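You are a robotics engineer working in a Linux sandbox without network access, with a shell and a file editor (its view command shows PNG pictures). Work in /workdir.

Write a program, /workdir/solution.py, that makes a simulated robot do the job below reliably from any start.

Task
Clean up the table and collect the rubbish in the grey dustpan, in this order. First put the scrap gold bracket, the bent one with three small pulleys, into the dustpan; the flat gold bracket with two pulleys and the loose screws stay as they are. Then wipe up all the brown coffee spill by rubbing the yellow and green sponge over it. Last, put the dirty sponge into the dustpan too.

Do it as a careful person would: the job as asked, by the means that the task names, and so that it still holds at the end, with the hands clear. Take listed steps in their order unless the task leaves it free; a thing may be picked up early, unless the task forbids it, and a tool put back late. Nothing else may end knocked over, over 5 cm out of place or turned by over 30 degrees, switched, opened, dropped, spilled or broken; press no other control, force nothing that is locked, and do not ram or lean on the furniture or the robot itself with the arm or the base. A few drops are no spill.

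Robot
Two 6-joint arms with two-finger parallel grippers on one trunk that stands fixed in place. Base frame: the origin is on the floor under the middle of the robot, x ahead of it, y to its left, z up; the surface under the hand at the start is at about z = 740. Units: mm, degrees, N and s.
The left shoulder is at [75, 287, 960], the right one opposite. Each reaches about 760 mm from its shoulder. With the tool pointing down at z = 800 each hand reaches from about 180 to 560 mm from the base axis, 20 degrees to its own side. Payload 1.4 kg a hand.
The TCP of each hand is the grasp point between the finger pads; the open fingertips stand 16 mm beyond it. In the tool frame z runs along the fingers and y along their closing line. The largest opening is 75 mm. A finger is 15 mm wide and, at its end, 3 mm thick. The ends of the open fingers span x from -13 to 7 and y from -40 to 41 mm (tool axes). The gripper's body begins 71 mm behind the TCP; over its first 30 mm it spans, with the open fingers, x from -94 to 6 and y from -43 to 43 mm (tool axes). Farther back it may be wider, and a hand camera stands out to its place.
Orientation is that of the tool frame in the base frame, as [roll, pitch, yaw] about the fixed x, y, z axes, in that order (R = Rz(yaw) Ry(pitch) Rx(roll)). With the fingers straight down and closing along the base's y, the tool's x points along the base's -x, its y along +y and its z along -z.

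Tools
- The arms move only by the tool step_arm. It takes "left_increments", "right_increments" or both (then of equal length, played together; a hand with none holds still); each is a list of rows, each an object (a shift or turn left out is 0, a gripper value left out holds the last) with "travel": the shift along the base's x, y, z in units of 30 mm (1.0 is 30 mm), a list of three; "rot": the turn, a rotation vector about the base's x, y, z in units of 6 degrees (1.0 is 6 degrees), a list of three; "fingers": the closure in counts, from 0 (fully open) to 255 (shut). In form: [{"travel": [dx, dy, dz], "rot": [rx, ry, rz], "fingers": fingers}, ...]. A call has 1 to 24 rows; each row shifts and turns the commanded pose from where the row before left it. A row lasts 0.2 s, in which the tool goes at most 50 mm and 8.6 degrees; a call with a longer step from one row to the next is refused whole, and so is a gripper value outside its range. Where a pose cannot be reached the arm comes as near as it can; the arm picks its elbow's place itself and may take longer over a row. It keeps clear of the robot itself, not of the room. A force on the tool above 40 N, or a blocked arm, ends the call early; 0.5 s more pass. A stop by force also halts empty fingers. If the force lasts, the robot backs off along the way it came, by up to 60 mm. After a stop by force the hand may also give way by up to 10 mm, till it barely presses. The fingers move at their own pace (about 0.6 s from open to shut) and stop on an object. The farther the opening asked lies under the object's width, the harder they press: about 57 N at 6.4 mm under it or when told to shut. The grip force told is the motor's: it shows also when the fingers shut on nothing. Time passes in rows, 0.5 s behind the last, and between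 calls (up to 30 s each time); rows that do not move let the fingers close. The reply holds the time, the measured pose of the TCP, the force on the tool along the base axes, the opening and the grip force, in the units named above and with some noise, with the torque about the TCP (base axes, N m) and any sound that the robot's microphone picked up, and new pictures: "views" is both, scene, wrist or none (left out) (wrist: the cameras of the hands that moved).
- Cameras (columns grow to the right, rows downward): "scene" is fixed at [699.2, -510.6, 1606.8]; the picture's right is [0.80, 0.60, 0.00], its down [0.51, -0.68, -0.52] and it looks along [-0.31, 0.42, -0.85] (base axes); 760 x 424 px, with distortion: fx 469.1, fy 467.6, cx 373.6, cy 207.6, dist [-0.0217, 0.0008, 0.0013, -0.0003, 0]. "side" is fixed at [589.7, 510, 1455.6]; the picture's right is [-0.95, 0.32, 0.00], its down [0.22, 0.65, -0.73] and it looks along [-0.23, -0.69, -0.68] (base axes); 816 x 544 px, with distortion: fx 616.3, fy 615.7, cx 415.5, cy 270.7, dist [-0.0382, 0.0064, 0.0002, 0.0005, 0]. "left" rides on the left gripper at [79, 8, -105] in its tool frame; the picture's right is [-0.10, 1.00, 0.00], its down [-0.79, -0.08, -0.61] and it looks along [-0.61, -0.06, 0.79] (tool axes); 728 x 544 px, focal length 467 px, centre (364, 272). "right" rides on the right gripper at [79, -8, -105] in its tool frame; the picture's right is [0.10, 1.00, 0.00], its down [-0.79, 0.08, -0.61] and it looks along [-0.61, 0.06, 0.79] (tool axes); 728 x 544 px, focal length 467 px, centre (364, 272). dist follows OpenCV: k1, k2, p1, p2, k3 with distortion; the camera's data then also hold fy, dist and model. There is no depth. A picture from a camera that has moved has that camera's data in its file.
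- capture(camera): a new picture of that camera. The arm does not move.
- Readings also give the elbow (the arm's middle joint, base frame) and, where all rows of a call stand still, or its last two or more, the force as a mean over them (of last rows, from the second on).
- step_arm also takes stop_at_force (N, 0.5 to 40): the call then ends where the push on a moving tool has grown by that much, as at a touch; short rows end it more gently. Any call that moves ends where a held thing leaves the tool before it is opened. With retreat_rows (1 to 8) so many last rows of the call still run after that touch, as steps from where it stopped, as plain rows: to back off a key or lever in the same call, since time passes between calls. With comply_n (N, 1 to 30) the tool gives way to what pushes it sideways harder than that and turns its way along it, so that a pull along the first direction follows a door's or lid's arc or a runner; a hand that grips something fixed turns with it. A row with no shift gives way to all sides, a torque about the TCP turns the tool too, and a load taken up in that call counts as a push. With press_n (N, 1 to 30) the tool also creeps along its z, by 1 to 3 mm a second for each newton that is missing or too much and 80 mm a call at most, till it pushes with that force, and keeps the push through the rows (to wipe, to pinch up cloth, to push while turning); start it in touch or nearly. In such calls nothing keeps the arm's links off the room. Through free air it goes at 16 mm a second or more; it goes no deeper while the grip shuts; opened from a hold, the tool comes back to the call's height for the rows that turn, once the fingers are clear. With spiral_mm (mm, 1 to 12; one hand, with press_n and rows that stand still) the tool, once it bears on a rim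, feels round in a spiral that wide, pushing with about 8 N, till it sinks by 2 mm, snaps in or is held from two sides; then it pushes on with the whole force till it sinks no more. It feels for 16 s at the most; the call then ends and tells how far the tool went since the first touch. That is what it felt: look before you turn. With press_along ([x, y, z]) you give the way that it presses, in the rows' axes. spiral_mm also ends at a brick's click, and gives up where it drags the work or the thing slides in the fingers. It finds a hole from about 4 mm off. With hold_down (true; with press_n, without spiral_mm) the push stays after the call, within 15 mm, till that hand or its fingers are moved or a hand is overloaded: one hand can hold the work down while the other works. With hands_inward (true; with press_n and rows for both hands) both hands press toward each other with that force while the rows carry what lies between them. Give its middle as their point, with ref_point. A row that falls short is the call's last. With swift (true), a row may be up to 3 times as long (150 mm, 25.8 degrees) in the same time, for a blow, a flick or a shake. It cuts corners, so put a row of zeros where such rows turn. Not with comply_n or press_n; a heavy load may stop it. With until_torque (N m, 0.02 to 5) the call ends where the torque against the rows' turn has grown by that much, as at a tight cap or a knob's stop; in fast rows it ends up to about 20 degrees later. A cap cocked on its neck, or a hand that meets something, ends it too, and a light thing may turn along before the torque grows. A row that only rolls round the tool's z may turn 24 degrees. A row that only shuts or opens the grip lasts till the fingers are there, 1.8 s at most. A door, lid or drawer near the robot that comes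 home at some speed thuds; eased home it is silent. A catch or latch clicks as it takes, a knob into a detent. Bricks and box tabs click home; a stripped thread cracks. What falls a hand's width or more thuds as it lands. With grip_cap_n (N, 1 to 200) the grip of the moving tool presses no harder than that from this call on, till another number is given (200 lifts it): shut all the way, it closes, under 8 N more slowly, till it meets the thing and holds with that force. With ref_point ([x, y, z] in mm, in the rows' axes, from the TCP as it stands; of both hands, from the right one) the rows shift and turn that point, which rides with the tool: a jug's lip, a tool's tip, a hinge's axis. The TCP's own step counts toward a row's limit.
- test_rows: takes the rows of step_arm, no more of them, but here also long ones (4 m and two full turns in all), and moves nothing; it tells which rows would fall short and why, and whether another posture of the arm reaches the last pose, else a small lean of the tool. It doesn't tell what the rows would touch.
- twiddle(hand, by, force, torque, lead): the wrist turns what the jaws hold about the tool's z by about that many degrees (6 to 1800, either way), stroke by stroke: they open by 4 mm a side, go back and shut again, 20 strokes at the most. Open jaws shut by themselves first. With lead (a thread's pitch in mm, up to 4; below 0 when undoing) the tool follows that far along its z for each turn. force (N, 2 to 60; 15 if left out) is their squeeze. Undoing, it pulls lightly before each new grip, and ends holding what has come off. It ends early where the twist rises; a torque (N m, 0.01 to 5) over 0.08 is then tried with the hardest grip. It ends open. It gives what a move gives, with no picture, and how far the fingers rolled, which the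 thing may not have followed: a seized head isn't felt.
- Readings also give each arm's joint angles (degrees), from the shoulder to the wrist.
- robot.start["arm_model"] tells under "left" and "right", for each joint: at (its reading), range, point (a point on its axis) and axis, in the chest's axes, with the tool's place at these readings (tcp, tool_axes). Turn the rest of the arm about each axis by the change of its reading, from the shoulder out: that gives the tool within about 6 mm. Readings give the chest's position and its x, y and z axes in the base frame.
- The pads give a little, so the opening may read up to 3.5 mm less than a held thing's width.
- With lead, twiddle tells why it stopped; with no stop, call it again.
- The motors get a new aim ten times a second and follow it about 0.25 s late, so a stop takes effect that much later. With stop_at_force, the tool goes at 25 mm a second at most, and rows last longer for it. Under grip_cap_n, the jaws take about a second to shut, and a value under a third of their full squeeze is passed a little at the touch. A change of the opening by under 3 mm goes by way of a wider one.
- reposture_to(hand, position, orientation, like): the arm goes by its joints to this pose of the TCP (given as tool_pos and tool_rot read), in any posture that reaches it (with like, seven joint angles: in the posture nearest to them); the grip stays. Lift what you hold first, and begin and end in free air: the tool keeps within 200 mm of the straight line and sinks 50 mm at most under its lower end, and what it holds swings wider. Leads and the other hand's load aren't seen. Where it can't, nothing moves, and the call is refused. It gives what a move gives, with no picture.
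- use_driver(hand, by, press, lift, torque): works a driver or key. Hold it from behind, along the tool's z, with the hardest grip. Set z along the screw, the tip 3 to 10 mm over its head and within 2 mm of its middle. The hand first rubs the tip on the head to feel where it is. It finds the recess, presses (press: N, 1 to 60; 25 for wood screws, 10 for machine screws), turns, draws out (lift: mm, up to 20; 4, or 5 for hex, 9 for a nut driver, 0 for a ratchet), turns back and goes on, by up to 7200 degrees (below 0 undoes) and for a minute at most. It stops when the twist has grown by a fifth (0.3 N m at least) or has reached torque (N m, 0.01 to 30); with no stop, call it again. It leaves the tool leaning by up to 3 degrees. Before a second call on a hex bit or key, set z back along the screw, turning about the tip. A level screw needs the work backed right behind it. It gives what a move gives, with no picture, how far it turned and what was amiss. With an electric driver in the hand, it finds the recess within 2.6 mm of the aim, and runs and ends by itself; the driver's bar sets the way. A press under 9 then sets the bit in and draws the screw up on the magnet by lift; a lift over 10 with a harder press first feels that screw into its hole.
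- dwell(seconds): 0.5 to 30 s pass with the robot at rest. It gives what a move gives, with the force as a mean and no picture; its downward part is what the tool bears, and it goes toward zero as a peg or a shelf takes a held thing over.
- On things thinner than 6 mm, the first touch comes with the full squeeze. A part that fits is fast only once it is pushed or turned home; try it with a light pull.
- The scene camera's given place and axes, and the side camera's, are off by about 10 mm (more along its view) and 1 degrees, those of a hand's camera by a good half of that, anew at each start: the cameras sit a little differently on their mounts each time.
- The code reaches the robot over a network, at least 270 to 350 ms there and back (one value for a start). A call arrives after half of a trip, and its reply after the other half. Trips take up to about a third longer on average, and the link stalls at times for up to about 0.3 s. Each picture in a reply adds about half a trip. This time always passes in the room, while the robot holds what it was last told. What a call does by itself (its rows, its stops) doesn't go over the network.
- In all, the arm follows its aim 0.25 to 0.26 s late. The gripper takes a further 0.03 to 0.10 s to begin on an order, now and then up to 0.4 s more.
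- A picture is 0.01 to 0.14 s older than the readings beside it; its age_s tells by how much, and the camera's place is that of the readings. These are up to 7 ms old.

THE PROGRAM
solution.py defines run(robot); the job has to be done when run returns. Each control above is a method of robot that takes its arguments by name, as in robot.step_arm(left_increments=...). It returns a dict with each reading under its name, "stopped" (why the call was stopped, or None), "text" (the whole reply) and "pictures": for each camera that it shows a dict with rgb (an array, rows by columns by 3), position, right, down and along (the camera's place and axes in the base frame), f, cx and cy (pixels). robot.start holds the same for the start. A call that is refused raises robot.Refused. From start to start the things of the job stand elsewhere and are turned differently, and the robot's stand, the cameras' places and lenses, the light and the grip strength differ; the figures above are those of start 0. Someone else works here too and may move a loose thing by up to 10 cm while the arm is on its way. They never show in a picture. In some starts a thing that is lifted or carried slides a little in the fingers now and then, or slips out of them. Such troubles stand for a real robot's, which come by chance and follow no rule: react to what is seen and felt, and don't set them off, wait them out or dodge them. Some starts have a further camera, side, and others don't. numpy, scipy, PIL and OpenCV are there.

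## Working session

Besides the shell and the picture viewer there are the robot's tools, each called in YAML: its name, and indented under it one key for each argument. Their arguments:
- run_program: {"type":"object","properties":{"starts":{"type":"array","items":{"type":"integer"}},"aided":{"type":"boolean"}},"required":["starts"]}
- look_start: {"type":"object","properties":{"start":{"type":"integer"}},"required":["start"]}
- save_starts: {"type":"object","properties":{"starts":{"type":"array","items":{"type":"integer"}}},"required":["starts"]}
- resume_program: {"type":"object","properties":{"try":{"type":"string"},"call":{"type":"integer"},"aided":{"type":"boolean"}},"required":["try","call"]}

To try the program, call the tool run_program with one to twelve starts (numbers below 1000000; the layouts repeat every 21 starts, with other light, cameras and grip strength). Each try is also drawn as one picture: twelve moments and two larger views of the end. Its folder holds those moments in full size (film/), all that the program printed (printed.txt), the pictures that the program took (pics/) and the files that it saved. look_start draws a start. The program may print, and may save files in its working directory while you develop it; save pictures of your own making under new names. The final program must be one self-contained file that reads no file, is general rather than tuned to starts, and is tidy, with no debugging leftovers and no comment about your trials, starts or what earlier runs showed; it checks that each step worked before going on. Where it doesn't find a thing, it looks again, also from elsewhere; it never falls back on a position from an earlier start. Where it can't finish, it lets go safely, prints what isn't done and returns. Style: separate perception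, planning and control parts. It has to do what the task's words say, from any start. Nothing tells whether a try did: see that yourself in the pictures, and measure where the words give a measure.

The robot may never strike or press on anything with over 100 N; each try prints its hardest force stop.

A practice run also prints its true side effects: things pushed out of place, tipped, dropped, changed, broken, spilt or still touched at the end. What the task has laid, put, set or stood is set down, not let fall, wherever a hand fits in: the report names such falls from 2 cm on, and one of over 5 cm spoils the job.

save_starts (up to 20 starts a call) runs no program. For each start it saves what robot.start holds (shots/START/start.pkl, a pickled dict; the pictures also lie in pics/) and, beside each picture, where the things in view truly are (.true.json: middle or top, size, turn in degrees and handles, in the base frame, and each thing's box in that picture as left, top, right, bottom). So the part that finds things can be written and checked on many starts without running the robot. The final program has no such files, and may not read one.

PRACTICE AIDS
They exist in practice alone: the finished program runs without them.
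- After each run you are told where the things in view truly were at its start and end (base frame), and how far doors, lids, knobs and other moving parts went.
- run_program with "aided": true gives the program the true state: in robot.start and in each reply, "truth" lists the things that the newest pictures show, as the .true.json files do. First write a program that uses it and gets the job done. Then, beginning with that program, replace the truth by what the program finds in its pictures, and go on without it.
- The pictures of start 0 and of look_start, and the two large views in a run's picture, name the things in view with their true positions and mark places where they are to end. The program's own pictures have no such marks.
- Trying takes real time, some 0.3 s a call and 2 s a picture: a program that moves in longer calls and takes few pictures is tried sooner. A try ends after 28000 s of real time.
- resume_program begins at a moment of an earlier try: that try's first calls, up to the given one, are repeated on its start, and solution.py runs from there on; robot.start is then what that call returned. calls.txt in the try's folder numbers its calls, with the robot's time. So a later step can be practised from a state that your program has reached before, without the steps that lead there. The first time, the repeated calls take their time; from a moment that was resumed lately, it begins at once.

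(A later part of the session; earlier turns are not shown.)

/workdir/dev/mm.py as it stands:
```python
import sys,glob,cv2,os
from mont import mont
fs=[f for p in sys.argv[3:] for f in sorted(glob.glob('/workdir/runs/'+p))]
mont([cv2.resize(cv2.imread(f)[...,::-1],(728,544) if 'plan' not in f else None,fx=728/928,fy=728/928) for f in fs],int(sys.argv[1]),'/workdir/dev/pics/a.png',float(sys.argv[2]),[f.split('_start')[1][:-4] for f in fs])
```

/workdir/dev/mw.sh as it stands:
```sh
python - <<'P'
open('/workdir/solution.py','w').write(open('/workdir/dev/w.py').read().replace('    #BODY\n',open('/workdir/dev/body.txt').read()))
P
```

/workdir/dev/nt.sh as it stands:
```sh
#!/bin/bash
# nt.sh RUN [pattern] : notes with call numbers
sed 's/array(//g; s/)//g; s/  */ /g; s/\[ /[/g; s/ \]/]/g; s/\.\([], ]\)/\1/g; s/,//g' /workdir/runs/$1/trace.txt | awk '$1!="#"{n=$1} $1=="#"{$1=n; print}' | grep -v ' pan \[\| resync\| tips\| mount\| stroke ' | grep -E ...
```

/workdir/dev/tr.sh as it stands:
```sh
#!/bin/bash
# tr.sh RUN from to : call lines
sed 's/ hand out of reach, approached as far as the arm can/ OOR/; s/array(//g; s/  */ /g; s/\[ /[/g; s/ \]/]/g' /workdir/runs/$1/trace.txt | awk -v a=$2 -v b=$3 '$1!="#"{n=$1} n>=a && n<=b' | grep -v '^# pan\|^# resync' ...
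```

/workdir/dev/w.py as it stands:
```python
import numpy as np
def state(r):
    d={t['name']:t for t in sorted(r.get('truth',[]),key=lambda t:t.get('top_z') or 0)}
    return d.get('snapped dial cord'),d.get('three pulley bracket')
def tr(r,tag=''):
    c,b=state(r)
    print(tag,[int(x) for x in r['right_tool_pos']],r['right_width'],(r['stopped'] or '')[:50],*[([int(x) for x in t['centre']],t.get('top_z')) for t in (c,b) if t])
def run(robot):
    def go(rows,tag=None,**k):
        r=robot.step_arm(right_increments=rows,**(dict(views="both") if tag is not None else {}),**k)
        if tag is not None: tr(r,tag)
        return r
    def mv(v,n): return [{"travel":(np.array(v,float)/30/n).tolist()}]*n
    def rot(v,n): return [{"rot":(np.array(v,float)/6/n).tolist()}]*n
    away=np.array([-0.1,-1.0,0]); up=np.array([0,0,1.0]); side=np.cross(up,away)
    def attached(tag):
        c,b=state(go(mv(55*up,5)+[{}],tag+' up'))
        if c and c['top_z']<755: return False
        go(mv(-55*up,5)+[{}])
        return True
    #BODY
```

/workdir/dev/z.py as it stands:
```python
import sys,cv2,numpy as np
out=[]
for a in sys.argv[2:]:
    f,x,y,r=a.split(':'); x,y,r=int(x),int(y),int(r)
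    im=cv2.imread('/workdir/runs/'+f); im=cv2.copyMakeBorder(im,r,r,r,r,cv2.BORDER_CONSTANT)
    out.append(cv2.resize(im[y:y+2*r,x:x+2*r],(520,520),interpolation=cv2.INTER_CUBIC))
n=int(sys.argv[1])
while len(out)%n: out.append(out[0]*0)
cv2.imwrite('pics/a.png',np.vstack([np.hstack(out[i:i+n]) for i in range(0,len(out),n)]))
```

run_program:
  starts: [66,70,73,75,76,77,79,81,83]

```text
start 66: the program ran to its end; ended at 285 s after 166 calls; force stops 0; side effects: none; picture: runs/045_start66/film.png
truly, at the start (base frame, mm): three pulley bracket middle [626.0, -179.0, 753.0], turned -153.0 degrees; dustpan middle [395.0, -282.0, 772.0], turned -90.0 degrees; sponge middle [328.0, 75.0, 756.0]; snapped dial cord middle [597.0, -96.0, 751.0]; dial cord pulley middle [625.0, -170.0, 756.0], turned to -0.0 degrees (shut 0.0, open 360.0); sorting tray middle [578.0, -385.0, 750.0], turned -90.0 degrees; dial cord pulley middle [632.0, -178.0, 747.0], turned to -0.0 degrees (shut 0.0, open 360.0); dial cord pulley middle [570.0, 72.0, 749.0], turned to -0.0 degrees (shut 0.0, open 360.0); 13 mm flat washer middle [573.0, -21.0, 740.0], turned -39.0 degrees; two pulley bracket middle [580.0, 60.0, 746.0], turned -90.0 degrees; dial cord spring middle [614.0, -77.0, 742.0], turned -19.0 degrees; dial cord pulley middle [646.0, -171.0, 744.0], turned to 0.0 degrees (shut 0.0, open 360.0); dial pointer carriage middle [588.0, 29.0, 747.0], turned -86.0 degrees; 12.8 mm crowned washer middle [614.0, -54.0, 740.0], turned -56.0 degrees; dial cord pulley middle [599.0, 51.0, 749.0], turned to -0.0 degrees (shut 0.0, open 360.0); snapped dial cord middle [650.0, -98.0, 748.0]
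truly, at the end (base frame, mm): three pulley bracket middle [456.0, -327.0, 757.0], turned 125.0 degrees; dustpan middle [395.0, -282.0, 772.0], turned -90.0 degrees; sponge middle [367.0, -331.0, 760.0]; dial cord pulley middle [464.0, -325.0, 760.0], turned to 0.1 degrees (shut 0.0, open 360.0); dial cord pulley middle [467.0, -346.0, 748.0], turned to -0.1 degrees (shut 0.0, open 360.0); cross screwdriver middle [555.0, 310.0, 755.0], turned -82.0 degrees; sorting tray middle [578.0, -385.0, 750.0], turned -90.0 degrees; parts scale middle [450.0, 650.0, 749.0], turned -90.0 degrees; pliers middle [622.0, 353.0, 748.0], turned 105.0 degrees; receiver power button middle [652.0, 405.0, 790.0], slid to -0.0 (shut 0.0, open 2.0); 6 mm pan head screw middle [596.0, -109.0, 742.0], turned -158.0 degrees; snapped dial cord middle [597.0, -96.0, 751.0]; 5 mm pan head screw middle [586.0, -87.0, 742.0], turned -81.0 degrees; receiver band knob middle [688.0, 296.0, 790.0], turned to 0.0 degrees (shut 0.0, open 120.0); 6 mm pan head screw middle [589.0, -82.0, 742.0], turned -65.0 degrees
truly, parts that move: dial cord pulley turns from 0 (shut) to 360 (open) degrees: -0 at the start, -0 to 0.1 on the way, 0.1 at the end; dial cord pulley turns from 0 (shut) to 360 (open) degrees: -0 at the start, -0 to -0 on the way, 0 at the end; dial cord pulley turns from 0 (shut) to 360 (open) degrees: -0 at the start, -0 to -0 on the way, -0 at the end; dial cord pulley turns from 0 (shut) to 360 (open) degrees: 0 at the start, 0 to 0 on the way, 0 at the end; dial cord pulley turns from 0 (shut) to 360 (open) degrees: -0 at the start, -0 to -0 on the way, -0 at the end; dial cord pulley turns from 0 (shut) to 360 (open) degrees: -0 at the start, -0 to -0 on the way, -0 at the end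; receiver power button slides from 0 (shut) to 2 (open) mm: -0 at the start, -0 to -0 on the way, -0 at the end; receiver band knob turns from 0 (shut) to 120 (open) degrees: 0 at the start, 0 to 0 on the way, 0 at the end
Done: the bracket and the sponge lie in the dustpan and the coffee is wiped up.

start 70: the program ran to its end; ended at 344 s after 189 calls; force stops 0; side effects: none; picture: runs/045_start70/film.png
truly, at the start (base frame, mm): three pulley bracket middle [573.0, -140.0, 753.0], turned 130.0 degrees; dustpan middle [395.0, -232.0, 772.0], turned -90.0 degrees; sponge middle [343.0, 256.0, 756.0]; 5 mm pan head screw middle [542.0, 39.0, 742.0], turned 93.0 degrees; 7 mm pan head screw middle [542.0, 27.0, 742.0], turned -39.0 degrees; 7 mm pan head screw middle [549.0, 53.0, 742.0], turned 179.0 degrees; 5 mm pan head screw middle [549.0, 40.0, 742.0], turned 68.0 degrees; 7 mm pan head screw middle [548.0, 28.0, 742.0], turned -36.0 degrees; 8 mm pan head screw middle [556.0, 53.0, 746.0], turned 52.0 degrees; 12.2 mm crowned washer middle [557.0, 52.0, 743.0], turned -19.0 degrees; 5 mm pan head screw middle [553.0, 31.0, 742.0], turned 174.0 degrees; 7 mm pan head screw middle [554.0, 36.0, 742.0], turned 114.0 degrees; 5 mm pan head screw middle [554.0, 25.0, 742.0], turned 119.0 degrees; 5 mm pan head screw middle [563.0, 55.0, 742.0], turned 162.0 degrees; 6 mm pan head screw middle [562.0, 29.0, 742.0], turned -112.0 degrees; 5 mm pan head screw middle [564.0, 49.0, 742.0], turned 130.0 degrees
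truly, at the end (base frame, mm): three pulley bracket middle [438.0, -281.0, 757.0], turned -59.0 degrees; dustpan middle [397.0, -231.0, 772.0], turned -90.0 degrees; sponge middle [370.0, -278.0, 760.0]; dial cord pulley middle [429.0, -282.0, 760.0], turned to -0.5 degrees (shut 0.0, open 360.0); dial cord pulley middle [436.0, -275.0, 751.0], turned to -0.3 degrees (shut 0.0, open 360.0); dial cord pulley middle [428.0, -262.0, 748.0], turned to 0.5 degrees (shut 0.0, open 360.0); cross screwdriver middle [555.0, 360.0, 755.0], turned -82.0 degrees; sorting tray middle [578.0, -335.0, 750.0], turned -90.0 degrees; parts scale tare button middle [364.0, 645.0, 759.0], slid to -0.0 (shut 0.0, open 2.0); pliers middle [622.0, 403.0, 748.0], turned 105.0 degrees; dial cord pulley middle [570.0, 122.0, 749.0], turned to -0.0 degrees (shut 0.0, open 360.0); receiver power button middle [652.0, 455.0, 790.0], slid to -0.0 (shut 0.0, open 2.0); two pulley bracket middle [580.0, 110.0, 746.0], turned -90.0 degrees; receiver band knob middle [688.0, 346.0, 790.0], turned to 0.0 degrees (shut 0.0, open 120.0); 5 mm pan head screw middle [554.0, 59.0, 742.0], turned -162.0 degrees; 7 mm pan head screw middle [549.0, 53.0, 742.0], turned 179.0 degrees
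truly, parts that move: dial cord pulley turns from 0 (shut) to 360 (open) degrees: -0 at the start, -0 to -0 on the way, -0 at the end; parts scale tare button slides from 0 (shut) to 2 (open) mm: -0 at the start, -0 to -0 on the way, -0 at the end; dial cord pulley turns from 0 (shut) to 360 (open) degrees: -0 at the start, -0 to -0 on the way, -0 at the end; dial cord pulley turns from 0 (shut) to 360 (open) degrees: -0 at the start, -0 to -0 on the way, -0 at the end; dial cord pulley turns from 0 (shut) to 360 (open) degrees: -0 at the start, -0 to -0 on the way, -0 at the end; dial cord pulley turns from 0 (shut) to 360 (open) degrees: 0 at the start, 0 to 0 on the way, 0 at the end; receiver power button slides from 0 (shut) to 2 (open) mm: -0 at the start, -0 to -0 on the way, -0 at the end; receiver band knob turns from 0 (shut) to 120 (open) degrees: 0 at the start, 0 to 0 on the way, 0 at the end
Done: the bracket and the sponge lie in the dustpan and the coffee is wiped up.

start 73: the program ran to its end; ended at 319 s after 191 calls; force stops 0; side effects: none; picture: runs/045_start73/film.png
truly, at the start (base frame, mm): three pulley bracket middle [643.0, -216.0, 753.0], turned 153.0 degrees; dustpan middle [426.0, -273.0, 772.0], turned 91.0 degrees; sponge middle [466.0, 157.0, 756.0]; dial cord pulley middle [620.0, 72.0, 749.0], turned to -0.0 degrees (shut 0.0, open 360.0); two pulley bracket middle [630.0, 60.0, 746.0], turned -90.0 degrees; dial pointer carriage middle [638.0, 29.0, 747.0], turned -86.0 degrees
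truly, at the end (base frame, mm): three pulley bracket middle [473.0, -219.0, 757.0], turned 124.0 degrees; dustpan middle [427.0, -273.0, 772.0], turned 91.0 degrees; sponge middle [387.0, -221.0, 760.0]; dial cord pulley middle [475.0, -225.0, 751.0], turned to -0.0 degrees (shut 0.0, open 360.0); dial cord pulley middle [481.0, -217.0, 760.0], turned to -0.7 degrees (shut 0.0, open 360.0); dial cord pulley middle [483.0, -238.0, 748.0], turned to 0.0 degrees (shut 0.0, open 360.0); cross screwdriver middle [605.0, 310.0, 755.0], turned -82.0 degrees; sorting tray middle [628.0, -385.0, 750.0], turned -90.0 degrees; parts scale middle [500.0, 650.0, 749.0], turned -90.0 degrees
truly, parts that move: dial cord pulley turns from 0 (shut) to 360 (open) degrees: -0 at the start, -0.7 to -0 on the way, -0.7 at the end; dial cord pulley turns from 0 (shut) to 360 (open) degrees: -0 at the start, -0 to -0 on the way, -0 at the end; dial cord pulley turns from 0 (shut) to 360 (open) degrees: -0 at the start, -0 to -0 on the way, -0 at the end; dial cord pulley turns from 0 (shut) to 360 (open) degrees: -0 at the start, -0 to -0 on the way, -0 at the end; dial cord pulley turns from 0 (shut) to 360 (open) degrees: -0 at the start, -0 to -0 on the way, -0 at the end; dial cord pulley turns from 0 (shut) to 360 (open) degrees: 0 at the start, 0 to 0 on the way, 0 at the end; parts scale tare button slides from 0 (shut) to 2 (open) mm: -0 at the start, -0 to -0 on the way, -0 at the end; dial cord pulley turns from 0 (shut) to 360 (open) degrees: 0.5 at the start, 0.5 to 0.5 on the way, 0.5 at the end
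PAN DOUBT
PAN DOUBT
Done: the bracket and the sponge lie in the dustpan and the coffee is wiped up.

start 75: the program ran to its end; ended at 324 s after 185 calls; force stops 0; side effects: none; picture: runs/045_start75/film.png
truly, at the start (base frame, mm): three pulley bracket middle [613.0, -81.0, 753.0], turned -81.0 degrees; dustpan middle [409.0, -422.0, 772.0], turned 89.0 degrees; sponge middle [468.0, 269.0, 756.0]; dial cord pulley middle [604.0, -79.0, 756.0], turned to -0.0 degrees (shut 0.0, open 360.0); dial cord pulley middle [613.0, -75.0, 747.0], turned to -0.0 degrees (shut 0.0, open 360.0); dial cord pulley middle [611.0, -60.0, 744.0], turned to 0.0 degrees (shut 0.0, open 360.0); dial cord pulley middle [620.0, 172.0, 749.0], turned to -0.0 degrees (shut 0.0, open 360.0)
truly, at the end (base frame, mm): three pulley bracket middle [353.0, -383.0, 757.0], turned 131.0 degrees; dustpan middle [409.0, -422.0, 772.0], turned 89.0 degrees; sponge middle [452.0, -380.0, 760.0]; dial cord pulley middle [361.0, -380.0, 760.0], turned to 27.4 degrees (shut 0.0, open 360.0); dial cord pulley middle [356.0, -388.0, 751.0], turned to 0.0 degrees (shut 0.0, open 360.0); dial cord pulley middle [366.0, -400.0, 748.0], turned to -1.7 degrees (shut 0.0, open 360.0); cross screwdriver middle [605.0, 410.0, 755.0], turned -82.0 degrees; sorting tray middle [628.0, -285.0, 750.0], turned -90.0 degrees; dial cord pulley middle [620.0, 172.0, 749.0], turned to -0.0 degrees (shut 0.0, open 360.0); two pulley bracket middle [630.0, 160.0, 746.0], turned -90.0 degrees; parts scale tare button middle [414.0, 695.0, 759.0], slid to -0.0 (shut 0.0, open 2.0)
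truly, parts that move: dial cord pulley turns from 0 (shut) to 360 (open) degrees: -0 at the start, -0 to -0 on the way, -0 at the end; dial cord pulley turns from 0 (shut) to 360 (open) degrees: -0 at the start, -0 to -0 on the way, -0 at the end; dial cord pulley turns from 0 (shut) to 360 (open) degrees: 0 at the start, 0 to 0 on the way, 0 at the end; dial cord pulley turns from 0 (shut) to 360 (open) degrees: -0 at the start, -0 to -0 on the way, -0 at the end; dial cord pulley turns from 0 (shut) to 360 (open) degrees: -0 at the start, -0 to -0 on the way, -0 at the end; dial cord pulley turns from 0 (shut) to 360 (open) degrees: -0 at the start, -0 to -0 on the way, -0 at the end; parts scale tare button slides from 0 (shut) to 2 (open) mm: -0 at the start, -0 to -0 on the way, -0 at the end; dial cord pulley turns from 0 (shut) to 360 (open) degrees: 27.1 at the start, 26.7 to 27.1 on the way, 26.7 at the end
Done: the bracket and the sponge lie in the dustpan and the coffee is wiped up.

start 76: the program ran to its end; ended at 426 s after 206 calls; force stops 0; side effects: pulley bracket corner on the floor; dust sponge was laid on the spill, not wiped over it; picture: runs/045_start76/film.png
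truly, at the start (base frame, mm): three pulley bracket middle [604.0, -140.0, 753.0], turned 94.0 degrees; dustpan middle [445.0, -232.0, 772.0], turned -90.0 degrees; sponge middle [428.0, 301.0, 756.0]; dial cord pulley middle [620.0, 122.0, 749.0], turned to -0.0 degrees (shut 0.0, open 360.0); two pulley bracket middle [630.0, 110.0, 746.0], turned -90.0 degrees; dial pointer carriage middle [638.0, 79.0, 747.0], turned -86.0 degrees; 13 mm flat washer middle [623.0, 29.0, 740.0], turned -39.0 degrees; dial cord pulley middle [650.0, 101.0, 749.0], turned to -0.0 degrees (shut 0.0, open 360.0); 12.8 mm crowned washer middle [661.0, 48.0, 740.0], turned -73.0 degrees
truly, at the end (base frame, mm): dustpan middle [443.0, -232.0, 772.0], turned -90.0 degrees; sponge middle [428.0, 301.0, 756.0]; cross screwdriver middle [605.0, 360.0, 755.0], turned -82.0 degrees; parts scale tare button middle [414.0, 645.0, 759.0], slid to -0.0 (shut 0.0, open 2.0); sorting tray middle [628.0, -335.0, 750.0], turned -90.0 degrees; dial cord pulley middle [620.0, 122.0, 749.0], turned to -0.0 degrees (shut 0.0, open 360.0)
truly, parts that move: dial cord pulley turns from 0 (shut) to 360 (open) degrees: -0 at the start, -0 to -0 on the way, -0 at the end; dial cord pulley turns from 0 (shut) to 360 (open) degrees: -0 at the start, -0 to -0 on the way, -0 at the end; dial cord pulley turns from 0 (shut) to 360 (open) degrees: 0 at the start, 0 to 0 on the way, 0 at the end; dial cord pulley turns from 0 (shut) to 360 (open) degrees: -0 at the start, -0 to -0 on the way, -0 at the end; dial cord pulley turns from 0 (shut) to 360 (open) degrees: -0 at the start, -0 to 5.9 on the way, 5.9 at the end; dial cord pulley turns from 0 (shut) to 360 (open) degrees: -0 at the start, -0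 to -0 on the way, -0 at the end; parts scale tare button slides from 0 (shut) to 2 (open) mm: -0 at the start, -0 to -0 on the way, -0 at the end; dial cord pulley turns from 0 (shut) to 360 (open) degrees: -0 at the start, -0 to -0 on the way, -0 at the end
TROUBLE the bracket is not seen in the dustpan
TROUBLE the bracket was not found
TROUBLE the bracket was not found
TROUBLE the bracket was not found
TROUBLE the bracket was not found
TROUBLE the bracket was not found
Not done: put the bent bracket into the dustpan; wipe up the coffee; put the sponge into the dustpan (the bracket was not found).
FINAL STAINS 5761

start 77: the program ran to its end; ended at 414 s after 232 calls; force stops 0; side effects: none; picture: runs/045_start77/film.png
truly, at the start (base frame, mm): three pulley bracket middle [614.0, -187.0, 753.0], turned -80.0 degrees; dustpan middle [445.0, -282.0, 772.0], turned -90.0 degrees; sponge middle [467.0, 212.0, 756.0]; dial cord pulley middle [605.0, -186.0, 756.0], turned to -0.0 degrees (shut 0.0, open 360.0); dial cord pulley middle [612.0, -166.0, 744.0], turned to 0.0 degrees (shut 0.0, open 360.0); 12.2 mm crowned washer middle [607.0, 2.0, 743.0], turned -19.0 degrees; dial cord pulley middle [620.0, 72.0, 749.0], turned to -0.0 degrees (shut 0.0, open 360.0); two pulley bracket middle [630.0, 60.0, 746.0], turned -90.0 degrees; 13 mm flat washer middle [623.0, -21.0, 740.0], turned -39.0 degrees; sorting tray middle [628.0, -385.0, 750.0], turned -90.0 degrees; dial pointer carriage middle [638.0, 29.0, 747.0], turned -86.0 degrees; dial cord pulley middle [649.0, 51.0, 749.0], turned to -0.0 degrees (shut 0.0, open 360.0)
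truly, at the end (base frame, mm): three pulley bracket middle [360.0, -273.0, 757.0], turned -60.0 degrees; dustpan middle [428.0, -226.0, 772.0], turned -86.0 degrees; sponge middle [448.0, -270.0, 760.0]; dial cord pulley middle [351.0, -274.0, 760.0], turned to 0.2 degrees (shut 0.0, open 360.0); dial cord pulley middle [358.0, -267.0, 751.0], turned to 0.2 degrees (shut 0.0, open 360.0); dial cord pulley middle [351.0, -253.0, 748.0], turned to -21.1 degrees (shut 0.0, open 360.0); parts scale tare button middle [414.0, 595.0, 759.0], slid to -0.0 (shut 0.0, open 2.0); cross screwdriver middle [605.0, 310.0, 755.0], turned -82.0 degrees; sorting tray middle [628.0, -385.0, 750.0], turned -90.0 degrees; parts scale middle [500.0, 650.0, 749.0], turned -90.0 degrees; pliers middle [672.0, 353.0, 748.0], turned 105.0 degrees
truly, parts that move: dial cord pulley turns from 0 (shut) to 360 (open) degrees: -0 at the start, -0 to -0 on the way, -0 at the end; dial cord pulley turns from 0 (shut) to 360 (open) degrees: 0 at the start, 0 to 0 on the way, 0 at the end; dial cord pulley turns from 0 (shut) to 360 (open) degrees: -0 at the start, -0 to -0 on the way, -0 at the end; dial cord pulley turns from 0 (shut) to 360 (open) degrees: -0 at the start, -0 to -0 on the way, -0 at the end; dial cord pulley turns from 0 (shut) to 360 (open) degrees: -0 at the start, -0 to 0.2 on the way, 0.2 at the end; parts scale tare button slides from 0 (shut) to 2 (open) mm: -0 at the start, -0 to -0 on the way, -0 at the end; dial cord pulley turns from 0 (shut) to 360 (open) degrees: -0 at the start, -0 to -0 on the way, -0 at the end; dial cord pulley turns from 0 (shut) to 360 (open) degrees: 0.2 at the start, 0.2 to 0.2 on the way, 0.2 at the end
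TROUBLE some coffee is left on the table
Done: the bracket and the sponge lie in the dustpan and the coffee is wiped up.

start 79: the program ran to its end; ended at 333 s after 203 calls; force stops 0; side effects: none; picture: runs/045_start79/film.png
truly, at the start (base frame, mm): three pulley bracket middle [615.0, -150.0, 753.0], turned 36.0 degrees; dustpan middle [445.0, -232.0, 772.0], turned -90.0 degrees; sponge middle [450.0, 152.0, 756.0]; dial cord pulley middle [597.0, -161.0, 744.0], turned to 0.0 degrees (shut 0.0, open 360.0); dial cord pulley middle [617.0, -159.0, 756.0], turned to -0.0 degrees (shut 0.0, open 360.0); dial cord pulley middle [610.0, -152.0, 747.0], turned to -0.0 degrees (shut 0.0, open 360.0); 7 mm pan head screw middle [592.0, 27.0, 742.0], turned -39.0 degrees; 8 mm pan head screw middle [606.0, 53.0, 746.0], turned 52.0 degrees; 7 mm pan head screw middle [598.0, 28.0, 742.0], turned -36.0 degrees; 12.2 mm crowned washer middle [607.0, 52.0, 743.0], turned -19.0 degrees; 7 mm pan head screw middle [604.0, 36.0, 742.0], turned 114.0 degrees; dial cord pulley middle [620.0, 122.0, 749.0], turned to -0.0 degrees (shut 0.0, open 360.0); two pulley bracket middle [630.0, 110.0, 746.0], turned -90.0 degrees; 6 mm pan head screw middle [617.0, 31.0, 742.0], turned 79.0 degrees; sorting tray middle [628.0, -335.0, 750.0], turned -90.0 degrees; 13 mm flat washer middle [623.0, 29.0, 740.0], turned -39.0 degrees
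truly, at the end (base frame, mm): three pulley bracket middle [383.0, -256.0, 757.0], turned -76.0 degrees; dustpan middle [445.0, -232.0, 772.0], turned -90.0 degrees; sponge middle [466.0, -265.0, 760.0]; dial cord pulley middle [374.0, -255.0, 760.0], turned to 104.3 degrees (shut 0.0, open 360.0); dial cord pulley middle [383.0, -250.0, 751.0], turned to 0.2 degrees (shut 0.0, open 360.0); dial cord pulley middle [379.0, -235.0, 748.0], turned to 0.9 degrees (shut 0.0, open 360.0); cross screwdriver middle [605.0, 360.0, 755.0], turned -82.0 degrees; parts scale tare button middle [414.0, 645.0, 759.0], slid to -0.0 (shut 0.0, open 2.0); sorting tray middle [628.0, -335.0, 750.0], turned -90.0 degrees
truly, parts that move: dial cord pulley turns from 0 (shut) to 360 (open) degrees: 0 at the start, 0 to 0 on the way, 0 at the end; dial cord pulley turns from 0 (shut) to 360 (open) degrees: -0 at the start, -0 to -0 on the way, -0 at the end; dial cord pulley turns from 0 (shut) to 360 (open) degrees: -0 at the start, -0 to -0 on the way, -0 at the end; dial cord pulley turns from 0 (shut) to 360 (open) degrees: -0 at the start, -0 to -0 on the way, -0 at the end; dial cord pulley turns from 0 (shut) to 360 (open) degrees: -0 at the start, -0 to -0 on the way, -0 at the end; dial cord pulley turns from 0 (shut) to 360 (open) degrees: -0 at the start, -0 to -0 on the way, -0 at the end; parts scale tare button slides from 0 (shut) to 2 (open) mm: -0 at the start, -0 to -0 on the way, -0 at the end; dial cord pulley turns from 0 (shut) to 360 (open) degrees: 107 at the start, 107 to 108.1 on the way, 108.1 at the end
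Done: the bracket and the sponge lie in the dustpan and the coffee is wiped up.

start 81: the program ran to its end; ended at 320 s after 189 calls; force stops 0; side effects: none; picture: runs/045_start81/film.png
truly, at the start (base frame, mm): three pulley bracket middle [693.0, -156.0, 753.0], turned -35.0 degrees; dustpan middle [445.0, -232.0, 772.0], turned -90.0 degrees; sponge middle [374.0, 170.0, 756.0]; dial cord pulley middle [620.0, 122.0, 749.0], turned to -0.0 degrees (shut 0.0, open 360.0); two pulley bracket middle [630.0, 110.0, 746.0], turned -90.0 degrees; snapped dial cord middle [647.0, -46.0, 751.0]; dial pointer carriage middle [638.0, 79.0, 747.0], turned -86.0 degrees
truly, at the end (base frame, mm): three pulley bracket middle [497.0, -262.0, 757.0], turned 27.0 degrees; dustpan middle [445.0, -232.0, 772.0], turned -90.0 degrees; sponge middle [419.0, -269.0, 760.0]; dial cord pulley middle [477.0, -270.0, 748.0], turned to 0.0 degrees (shut 0.0, open 360.0); dial cord pulley middle [498.0, -270.0, 760.0], turned to -0.8 degrees (shut 0.0, open 360.0); dial cord pulley middle [492.0, -263.0, 751.0], turned to 0.2 degrees (shut 0.0, open 360.0); cross screwdriver middle [605.0, 360.0, 755.0], turned -82.0 degrees; parts scale tare button middle [414.0, 645.0, 759.0], slid to -0.0 (shut 0.0, open 2.0); sorting tray middle [628.0, -335.0, 750.0], turned -90.0 degrees; dial cord pulley middle [620.0, 122.0, 749.0], turned to -0.0 degrees (shut 0.0, open 360.0)
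truly, parts that move: dial cord pulley turns from 0 (shut) to 360 (open) degrees: -0 at the start, -0.8 to -0 on the way, -0.8 at the end; dial cord pulley turns from 0 (shut) to 360 (open) degrees: -0 at the start, -0 to -0 on the way, -0 at the end; dial cord pulley turns from 0 (shut) to 360 (open) degrees: -0 at the start, -0 to -0 on the way, -0 at the end; dial cord pulley turns from 0 (shut) to 360 (open) degrees: 0 at the start, 0 to 0 on the way, 0 at the end; dial cord pulley turns from 0 (shut) to 360 (open) degrees: -0 at the start, -0 to -0 on the way, -0 at the end; parts scale tare button slides from 0 (shut) to 2 (open) mm: -0 at the start, -0 to -0 on the way, -0 at the end; dial cord pulley turns from 0 (shut) to 360 (open) degrees: -0 at the start, -0 to -0 on the way, -0 at the end; dial cord pulley turns from 0 (shut) to 360 (open) degrees: -0.1 at the start, -0.1 to -0.1 on the way, -0.1 at the end
Done: the bracket and the sponge lie in the dustpan and the coffee is wiped up.

start 83: the program ran to its end; ended at 332 s after 190 calls; force stops 0; side effects: none; picture: runs/045_start83/film.png
truly, at the start (base frame, mm): three pulley bracket middle [660.0, -177.0, 753.0], turned 29.0 degrees; dustpan middle [426.0, -257.0, 772.0], turned -83.0 degrees; sponge middle [484.0, 272.0, 756.0]; dial cord pulley middle [640.0, -186.0, 744.0], turned to 0.0 degrees (shut 0.0, open 360.0); dial cord pulley middle [654.0, -179.0, 747.0], turned to -0.0 degrees (shut 0.0, open 360.0); dial cord pulley middle [661.0, -186.0, 756.0], turned to -0.0 degrees (shut 0.0, open 360.0)
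truly, at the end (base frame, mm): three pulley bracket middle [381.0, -307.0, 757.0], turned -74.0 degrees; dustpan middle [426.0, -257.0, 772.0], turned -83.0 degrees; sponge middle [473.0, -292.0, 760.0]; dial cord pulley middle [373.0, -306.0, 760.0], turned to 23.2 degrees (shut 0.0, open 360.0); dial cord pulley middle [381.0, -301.0, 751.0], turned to 0.1 degrees (shut 0.0, open 360.0); dial cord pulley middle [377.0, -286.0, 748.0], turned to -0.4 degrees (shut 0.0, open 360.0); cross screwdriver middle [605.0, 360.0, 755.0], turned -82.0 degrees; sorting tray middle [628.0, -335.0, 750.0], turned -90.0 degrees
truly, parts that move: dial cord pulley turns from 0 (shut) to 360 (open) degrees: 0 at the start, 0 to 0 on the way, 0 at the end; dial cord pulley turns from 0 (shut) to 360 (open) degrees: -0 at the start, -0 to -0 on the way, -0 at the end; dial cord pulley turns from 0 (shut) to 360 (open) degrees: -0 at the start, -0 to -0 on the way, -0 at the end; dial cord pulley turns from 0 (shut) to 360 (open) degrees: 0 at the start, 0 to 23.2 on the way, 23.2 at the end; dial cord pulley turns from 0 (shut) to 360 (open) degrees: -0 at the start, -0 to -0 on the way, -0 at the end; dial cord pulley turns from 0 (shut) to 360 (open) degrees: 20.2 at the start, 19.6 to 20.2 on the way, 19.6 at the end; dial cord pulley turns from 0 (shut) to 360 (open) degrees: 0.1 at the start, 0.1 to 0.1 on the way, 0.1 at the end; dial cord pulley turns from 0 (shut) to 360 (open) degrees: -0.4 at the start, -0.4 to -0.4 on the way, -0.4 at the end
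Done: the bracket and the sponge lie in the dustpan and the coffee is wiped up.
```

```bash
cd /workdir/dev; ./nt.sh 045_start76 . 190 | head -30; ./tr.sh 045_start76 46 68 190 | grep -v '^#'
```

```text
[523.3 match 0.97 0.01
[523.3 match 0.93 0.02
[523.3 match 0.96 0.01
[523.3 match 0.95 0.01
[523.3 tilt [-2.8 1.7 -0.8] shift [21.6 -5.1 0] [0 -0.1 0.1 0 0 0.4 -0.1 -0.4]
[500.3 match 0.93 0.02
[500.3 match 0.92 0.02
[500.3 match 0.83 0.01
[500.3 match 0.87 0.01
[500.3 tilt [0.1 0.5 -0.3] shift [15.2 -25 0] [-0.1 0.4 0.3 -0 0.2 -0.6 -0.4 0.1]
22 match 0.84 0.09
22 match 0.84 0.07
22 pan ([457.8 -244.7 740] 269 0 True
22 bracket rough ([610.6 -157.8 753.5] 89 [62 28.9 27] True
29 bracket examine ([620.7 -160.5 753.5] 78 [56.1 32.5 27] True
29 plan right bracket open 40.0 cost 16.01 at [612.4 -139.9 762.4] posture [20.5 21.4 7.7 57.7] zxy [77.5 -14 -18] thing yaw 77.51 slack 27.18
33 bracket servo ([621.6 -162.5 751.5] 78 [56.1 32.5 27] True
33 offset [0.8 -2.1 -1.8] 0.26
41 touch 3.17 -1.77
42 bracket servo ([618.9 -164.2 755] 77 [56.1 32.5 27] True
42 offset [-2 -0.5 0.4] -0.86
42 miss [3.7 -1 0]
45 bracket servo ([622.7 -165 749.3] 77 [56.1 32.5 27] True
45 offset [3 -2.1 -3.8] 0.56
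53 touch 3.45 -1.97
54 bracket servo ([618.6 -164.5 754.2] 77 [56.1 32.5 27] True
54 offset [-3.7 1.2 0.2] -0.19
54 miss [1.9 4.6 0]
58 bracket held 0.28 w 9.7 None
58 plan right bracket open 40.0 cost 7.32 at [510.7 -273.5 759.7] posture [5.9 15.9 17.3 86] zxy [92 -14.7 -18.3] thing yaw 92.28 slack 89.86
46 r t 82.9 n 2 p [584.6 -127.9 801.1] e [-2.7 0.4 4.5] [-0.3 -0. 0.3] f [-10.3 -4.7 0.5] w 39.9 0.0 sl 45 
47 r t 84.2 n 2 p [590.1 -127.8 787.7] e [-1.6 -0.4 4.5] [-0.2 0. 0.2] f [-7.8 -2.9 0.1] w 39.9 0.1 sl 42 
48 r t 85.5 n 2 p [592.5 -125.5 779.8] e [-1.4 -0.4 5.6] [-0.2 0. 0.3] f [-10.1 -3.5 1.] w 39.9 0.0 sl 40 
49 r t 86.5 n 1 p [594.3 -124.4 772.8] e [-1. -0.7 4.9] [-0.2 0. 0.4] f [-4.5 -2.3 1.7] w 39.9 0.2 sl 39 
50 r t 87.6 n 1 p [595.9 -123.5 766.2] e [-0.9 -1.6 4.3] [-0.2 -0. 0.3] f [-8.8 -3.6 1.8] w 39.9 0.0 sl 37 
51 r t 88.7 n 1 p [597.3 -122.8 764.5] e [-1.2 -2.4 8.6] [-0.3 0.1 0.3] f [-12.4 -4.6 3.3] w 40.4 0.2 sl 36 
52 r t 89.8 n 1 p [597.2 -122.1 764.3] e [-2.5 -2.7 14.4] [-0.3 0.2 -0.] f [-12.9 -4.8 5.1] w 40.4 0.5 sl 35 
53 r t 90.8 n 1 p [599.2 -121.4 766.7] e [-0.5 -2. 9.7] [-0.2 0. 0.1] f [-8.2 -3.3 2.] w 40.1 0.0 sl 34 
54 r t 91.9 n 1 p [601. -120.8 767.3] e [1.3 -1.4 10.3] [0.1 -0.5 0.] f [-4.1 -1.9 1.7] w 40.1 0.0 sl 34 
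55 r t 95.7 n 8 p [603.1 -119.4 761.9] e [3.4 0. 9.9] [0. -0.7 0.1] f [-3.8 -1.9 2.2] w 10.4 16.4 sl 34 
56 r t 97.4 n 4 p [603.6 -119.5 761.8] e [3.9 -0.1 9.8] [0.1 -0.8 0.1] f [3.8 0.8 3.1] w 10.1 27.6 sl 34 
57 r t 99.9 n 8 p [596.6 -122.2 811.4] e [-3.1 -2.8 -10.7] [-0.5 1. 0.1] f [4.4 0.7 -2.] w 9.8 26.3 sl 26 
58 r t 101.0 n 1 p [596.6 -122.2 811.4] e [-3.1 -2.8 -10.7] [-0.5 1. 0.1] f [0.8 0.8 -2.3] w 9.7 26.7 sl 26 
59 r t 104.3 n 10 p [495.4 -248.4 804.3] e [-1.5 0.1 -4.5] [-0.4 1. -0.2] f [0.7 1.2 -1.2] w 9.7 25.6 sl 101 
60 r t 105.4 n 1 p [495.5 -248.3 804.4] e [-1.4 0.2 -4.4] [-0.4 1. -0.1] f [3.6 0.9 -2.2] w 9.7 25.5 sl 101 
62 r t 107.6 n 2 p [502.3 -247.2 802.6] e [4.4 1.5 8.] [-0.2 -0.5 -0.] f [-0.1 0.2 2.4] w 9.7 24.9 sl 101 
63 r t 109.0 n 2 p [497.3 -248.7 787.8] e [3.1 0.9 6.9] [-0.2 -0.2 -0.1] f [1.1 1.2 1.2] w 9.6 25.1 sl 101 
64 r t 110.3 n 2 p [496.6 -248.6 778.6] e [2.7 0.8 6.3] [-0.2 -0.2 -0.1] f [-0.1 0.7 2.8] w 9.6 25.1 sl 101 
65 r t 111.4 n 1 p [496.8 -248.3 771.5] e [2.7 1.1 5.2] [-0.2 -0.1 -0.] f [0.6 -0.3 1.7] w 9.6 24.8 sl 101 
66 r t 112.6 n 1 p [495.7 -249. 766.5] e [1.6 0.4 6.2] [-0.2 -0.2 -0.1] f [0.8 0.3 1.7] w 9.5 25.0 sl 101 
67 r t 113.6 n 1 p [496.4 -248.7 762.8] e [2.3 0.7 8.5] [-0.2 -0.3 0.] f [-4.5 0.3 4.8] w 9.5 24.5 sl 101 
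68 r t 114.8 n 1 p [496.7 -248.7 762.4] e [2.6 0.7 14.1] [-0.2 -0.3 0.] f [-3.7 0.6 7.2] w 9.5 24.1 sl 101 
```

```bash
cd /workdir/dev; ./tr.sh 045_start76 69 82 190; ls ../runs/045_start76/pics | grep png | sed -n '20,42p' | tr '\n' ' '
```

```text
69 r t 115.8 n 1 p [497.6 -248.6 762.2] e [3.5 0.8 19.9] [0. -0.6 -0.1] f [-6.5 0.3 9.2] w 9.5 23.5 sl 101 
70 r t 116.9 n 1 p [497.9 -248.7 762.9] e [3.8 0.7 12.2] [0. -0.7 -0.] f [-1.9 0. 5.1] w 9.5 23.8 sl 101 
# set down 0.42
71 r t 118.2 n 2 p [495.6 -248.8 764.1] e [1.5 0.6 -1.8] [-0. -0.1 0.1] f [4.3 0.2 -2.5] w 9.4 24.2 sl 101 
72 r t 119.2 n 1 p [492.2 -249.3 766.4] e [-1.9 0.1 -3.5] [-0. 0.7 0.] f [1.7 0.6 -2.5] w 9.4 24.1 sl 101 
73 r t 121.1 n 4 p [494.2 -248.5 767.3] e [0.1 0.9 -2.6] [-0.2 0.2 0.2] f [2.2 0.2 -1.5] w 40.6 0.0 sl 101 
74 r t 123.4 n 7 p [481.3 -266.4 822.8] e [-1.1 -0.6 -1.8] [-0.3 0.4 -0.] f [2. 0.5 -2.1] w 40.6 0.1 sl 94 
76 r t 127.1 n 9 p [491.7 -246.3 881.1] e [-1.1 -0.4 4.] [0.4 -0.3 0.2] f [-11.7 -3.9 -0.7] w 75.0 0.0 sl 18 
77 r t 128.2 n 1 p [491.8 -246.2 881.1] e [-1. -0.3 4.] [0.4 -0.3 0.3] f [-7.2 -2.4 -1.] w 75.0 0.2 sl 18 
78 r t 130.9 n 6 p [545.6 -263.2 870.8] e [-2.5 -1. -4.6] [0.4 1.1 -0.1] f [12.6 2.1 0.3] w 75.0 0.0 sl 26 
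79 r t 132.0 n 1 p [545.3 -263.2 870.3] e [-2.8 -1. -5.1] [0.4 1.1 -0.1] f [6. 3.4 -0.1] w 75.0 0.1 sl 26 
80 r t 134.1 n 3 p [578.2 -241. 863.9] e [-1.8 -2. -6.] [0.4 1.2 -0.2] f [9.9 4.1 0.] w 75.0 0.0 sl 32 
81 r t 135.1 n 1 p [578.1 -240.9 863.8] e [-1.9 -1.9 -6.1] [0.3 1.2 -0.2] f [7.8 2.7 -1.] w 75.0 0.1 sl 32 
# check bracket examine ([703.6, -256.6, 753.5]), -145, [104.7, 83.8, 27.]), False)
# TROUBLE the bracket is not seen in the dustpan
# check bracket rough ([538.9, -212.2, 753.5]), -66, [41.8, 29.3, 27.]), False)
036_right.png 037_side.png 041_right.png 052_right.png 056_right.png 067_right.png 072_right.png 075_right.png 076_side.png 093_side.png 095_right.png 098_right.png 100_right.png 102_side.png 104_right.png 106_right.png 109_right.png 110_scene.png 112_right.png 114_right.png 117_right.png 119_side.png 120_scene.png 
```

```bash
cd /workdir/dev; python mm.py 3 0.72 '045_start76/pics/075_right.png' '045_start76/pics/09[358]_*.png' '045_start76/pics/10[04]_right.png'
```

```text
(no output)
```

View /workdir/dev/pics/a.png

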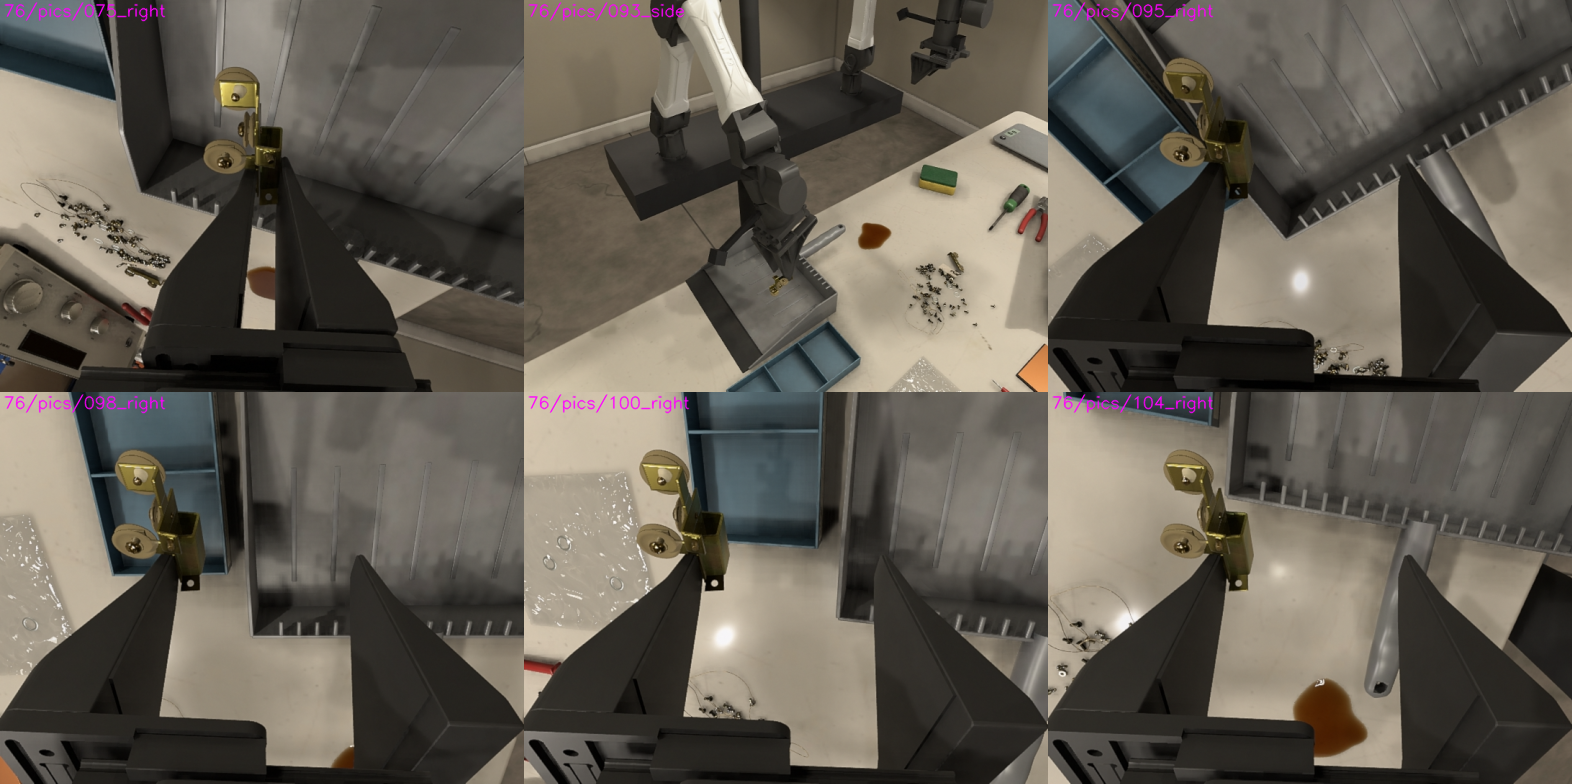

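```bash
cd /workdir/dev; cat > body.txt <<'E'
    def stuck(tag):
        c,b=state(go(mv(30*up,3)+[{}],tag+' up'))
        if b and b['centre'][2]<765: return False
        go(mv(-30*up,3)+[{}])
        return True
    go([{}],'begin')
    if not stuck('0'): return
    go(mv(-22*up,3)+mv(22*up,2))
    if not stuck('press'): return
    x=np.array([1.,0,0]); y=np.array([0,1.,0])
    go(mv(-22*up,3)+mv(20*x,2)+mv(-40*x,4)+mv(20*x,2)+mv(22*up,2))
    if not stuck('x'): return
    go(mv(-22*up,3)+mv(20*y,2)+mv(-40*y,4)+mv(20*y,2)+mv(22*up,2))
    if not stuck('y'): return
    go(mv(-22*up,3)+rot(20*x,3)+rot(-20*x,3)+mv(22*up,2))
    if not stuck('pitch'): return
    go(mv(-22*up,3)+rot(-15*x,3)+rot(15*x,3)+mv(22*up,2))
    if not stuck('pitch2'): return
    go(mv(-22*up,3)+rot(20*y,3)+rot(-40*y,6)+rot(20*y,3)+mv(22*up,2))
    if not stuck('roll'): return
E
sh mw.sh
```

```text
(no output)
```

resume_program:
  try: "045_start76"
  call: 72
  aided: true

```text
start 76: the program ran to its end; ended at 168 s after 21 calls; force stops 0; side effects: pulley bracket corner is still touched; dust sponge was laid on the spill, not wiped over it; picture: runs/046_start76/film.png
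truly, at the start (base frame, mm): three pulley bracket middle [604.0, -140.0, 753.0], turned 94.0 degrees; dustpan middle [445.0, -232.0, 772.0], turned -90.0 degrees; sponge middle [428.0, 301.0, 756.0]; dial cord pulley middle [620.0, 122.0, 749.0], turned to -0.0 degrees (shut 0.0, open 360.0); two pulley bracket middle [630.0, 110.0, 746.0], turned -90.0 degrees; dial pointer carriage middle [638.0, 79.0, 747.0], turned -86.0 degrees; 13 mm flat washer middle [623.0, 29.0, 740.0], turned -39.0 degrees; dial cord pulley middle [650.0, 101.0, 749.0], turned to -0.0 degrees (shut 0.0, open 360.0); 12.8 mm crowned washer middle [661.0, 48.0, 740.0], turned -73.0 degrees
truly, at the end (base frame, mm): three pulley bracket middle [520.0, -262.0, 776.0], turned 112.0 degrees; dustpan middle [482.0, -226.0, 772.0], turned -91.0 degrees; sponge middle [428.0, 301.0, 756.0]; dial cord pulley middle [522.0, -268.0, 770.0], turned to 0.5 degrees (shut 0.0, open 360.0); dial cord pulley middle [528.0, -262.0, 780.0], turned to 4.7 degrees (shut 0.0, open 360.0); dial cord pulley middle [528.0, -283.0, 768.0], turned to 1.1 degrees (shut 0.0, open 360.0); sorting tray middle [666.0, -334.0, 750.0], turned -91.0 degrees; 6 mm pan head screw middle [646.0, -59.0, 742.0], turned -158.0 degrees; snapped dial cord middle [647.0, -46.0, 751.0]; 5 mm pan head screw middle [636.0, -37.0, 742.0], turned -81.0 degrees; 5 mm pan head screw middle [644.0, -29.0, 742.0], turned 14.0 degrees; 5 mm pan head screw middle [660.0, -39.0, 742.0], turned 15.0 degrees; 6 mm pan head screw middle [672.0, -48.0, 742.0], turned 72.0 degrees; split washer middle [629.0, -16.0, 740.0], turned -28.0 degrees; 6 mm pan head screw middle [668.0, -43.0, 742.0], turned 88.0 degrees; 5 mm pan head screw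 middle [658.0, -31.0, 742.0], turned -19.0 degrees
truly, parts that move: dial cord pulley turns from 0 (shut) to 360 (open) degrees: -0 at the start, -0 to -0 on the way, -0 at the end; dial cord pulley turns from 0 (shut) to 360 (open) degrees: -0 at the start, -0 to -0 on the way, -0 at the end; dial cord pulley turns from 0 (shut) to 360 (open) degrees: 0 at the start, 0 to 0 on the way, 0 at the end; dial cord pulley turns from 0 (shut) to 360 (open) degrees: -0 at the start, -0 to -0 on the way, -0 at the end; dial cord pulley turns from 0 (shut) to 360 (open) degrees: -0 at the start, -0 to 5.9 on the way, 5.9 at the end; receiver volume knob turns from 0 (shut) to 270 (open) degrees: 0 at the start, 0 to 0 on the way, 0 at the end; parts scale tare button slides from 0 (shut) to 2 (open) mm: -0 at the start, -0 to -0 on the way, -0 at the end; dial cord pulley turns from 0 (shut) to 360 (open) degrees: -0 at the start, -0 to -0 on the way, -0 at the end
begin [494, -248, 767] 40.0  ([647, -46, 751], 768.0) ([518, -262, 766], None)
0 up [489, -250, 793] 40.0  ([647, -46, 751], 768.0) ([513, -263, 792], None)
press up [487, -250, 793] 40.0  ([647, -46, 751], 768.0) ([511, -263, 792], None)
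x up [491, -250, 793] 40.2  ([647, -46, 751], 768.0) ([515, -263, 792], None)
y up [491, -251, 794] 40.5  ([647, -46, 751], 768.0) ([515, -267, 792], None)
pitch up [490, -249, 793] 40.3  ([647, -46, 751], 768.0) ([514, -263, 791], None)
pitch2 up [488, -249, 792] 40.3  ([647, -46, 751], 768.0) ([512, -264, 790], None)
roll up [491, -250, 794] 40.4  ([647, -46, 751], 768.0) ([515, -263, 793], None)
```

```bash
cd /workdir/dev; python z.py 3 045_start76/pics/067_right.png:370:200:110 045_start76/pics/072_right.png:350:200:110 045_start76/pics/095_right.png:230:190:110 045_start76/pics/093_side.png:395:385:40  045_start76/pics/102_side.png:400:400:140 045_start76/pics/110_scene.png:380:200:120
```

```text
(no output)
```

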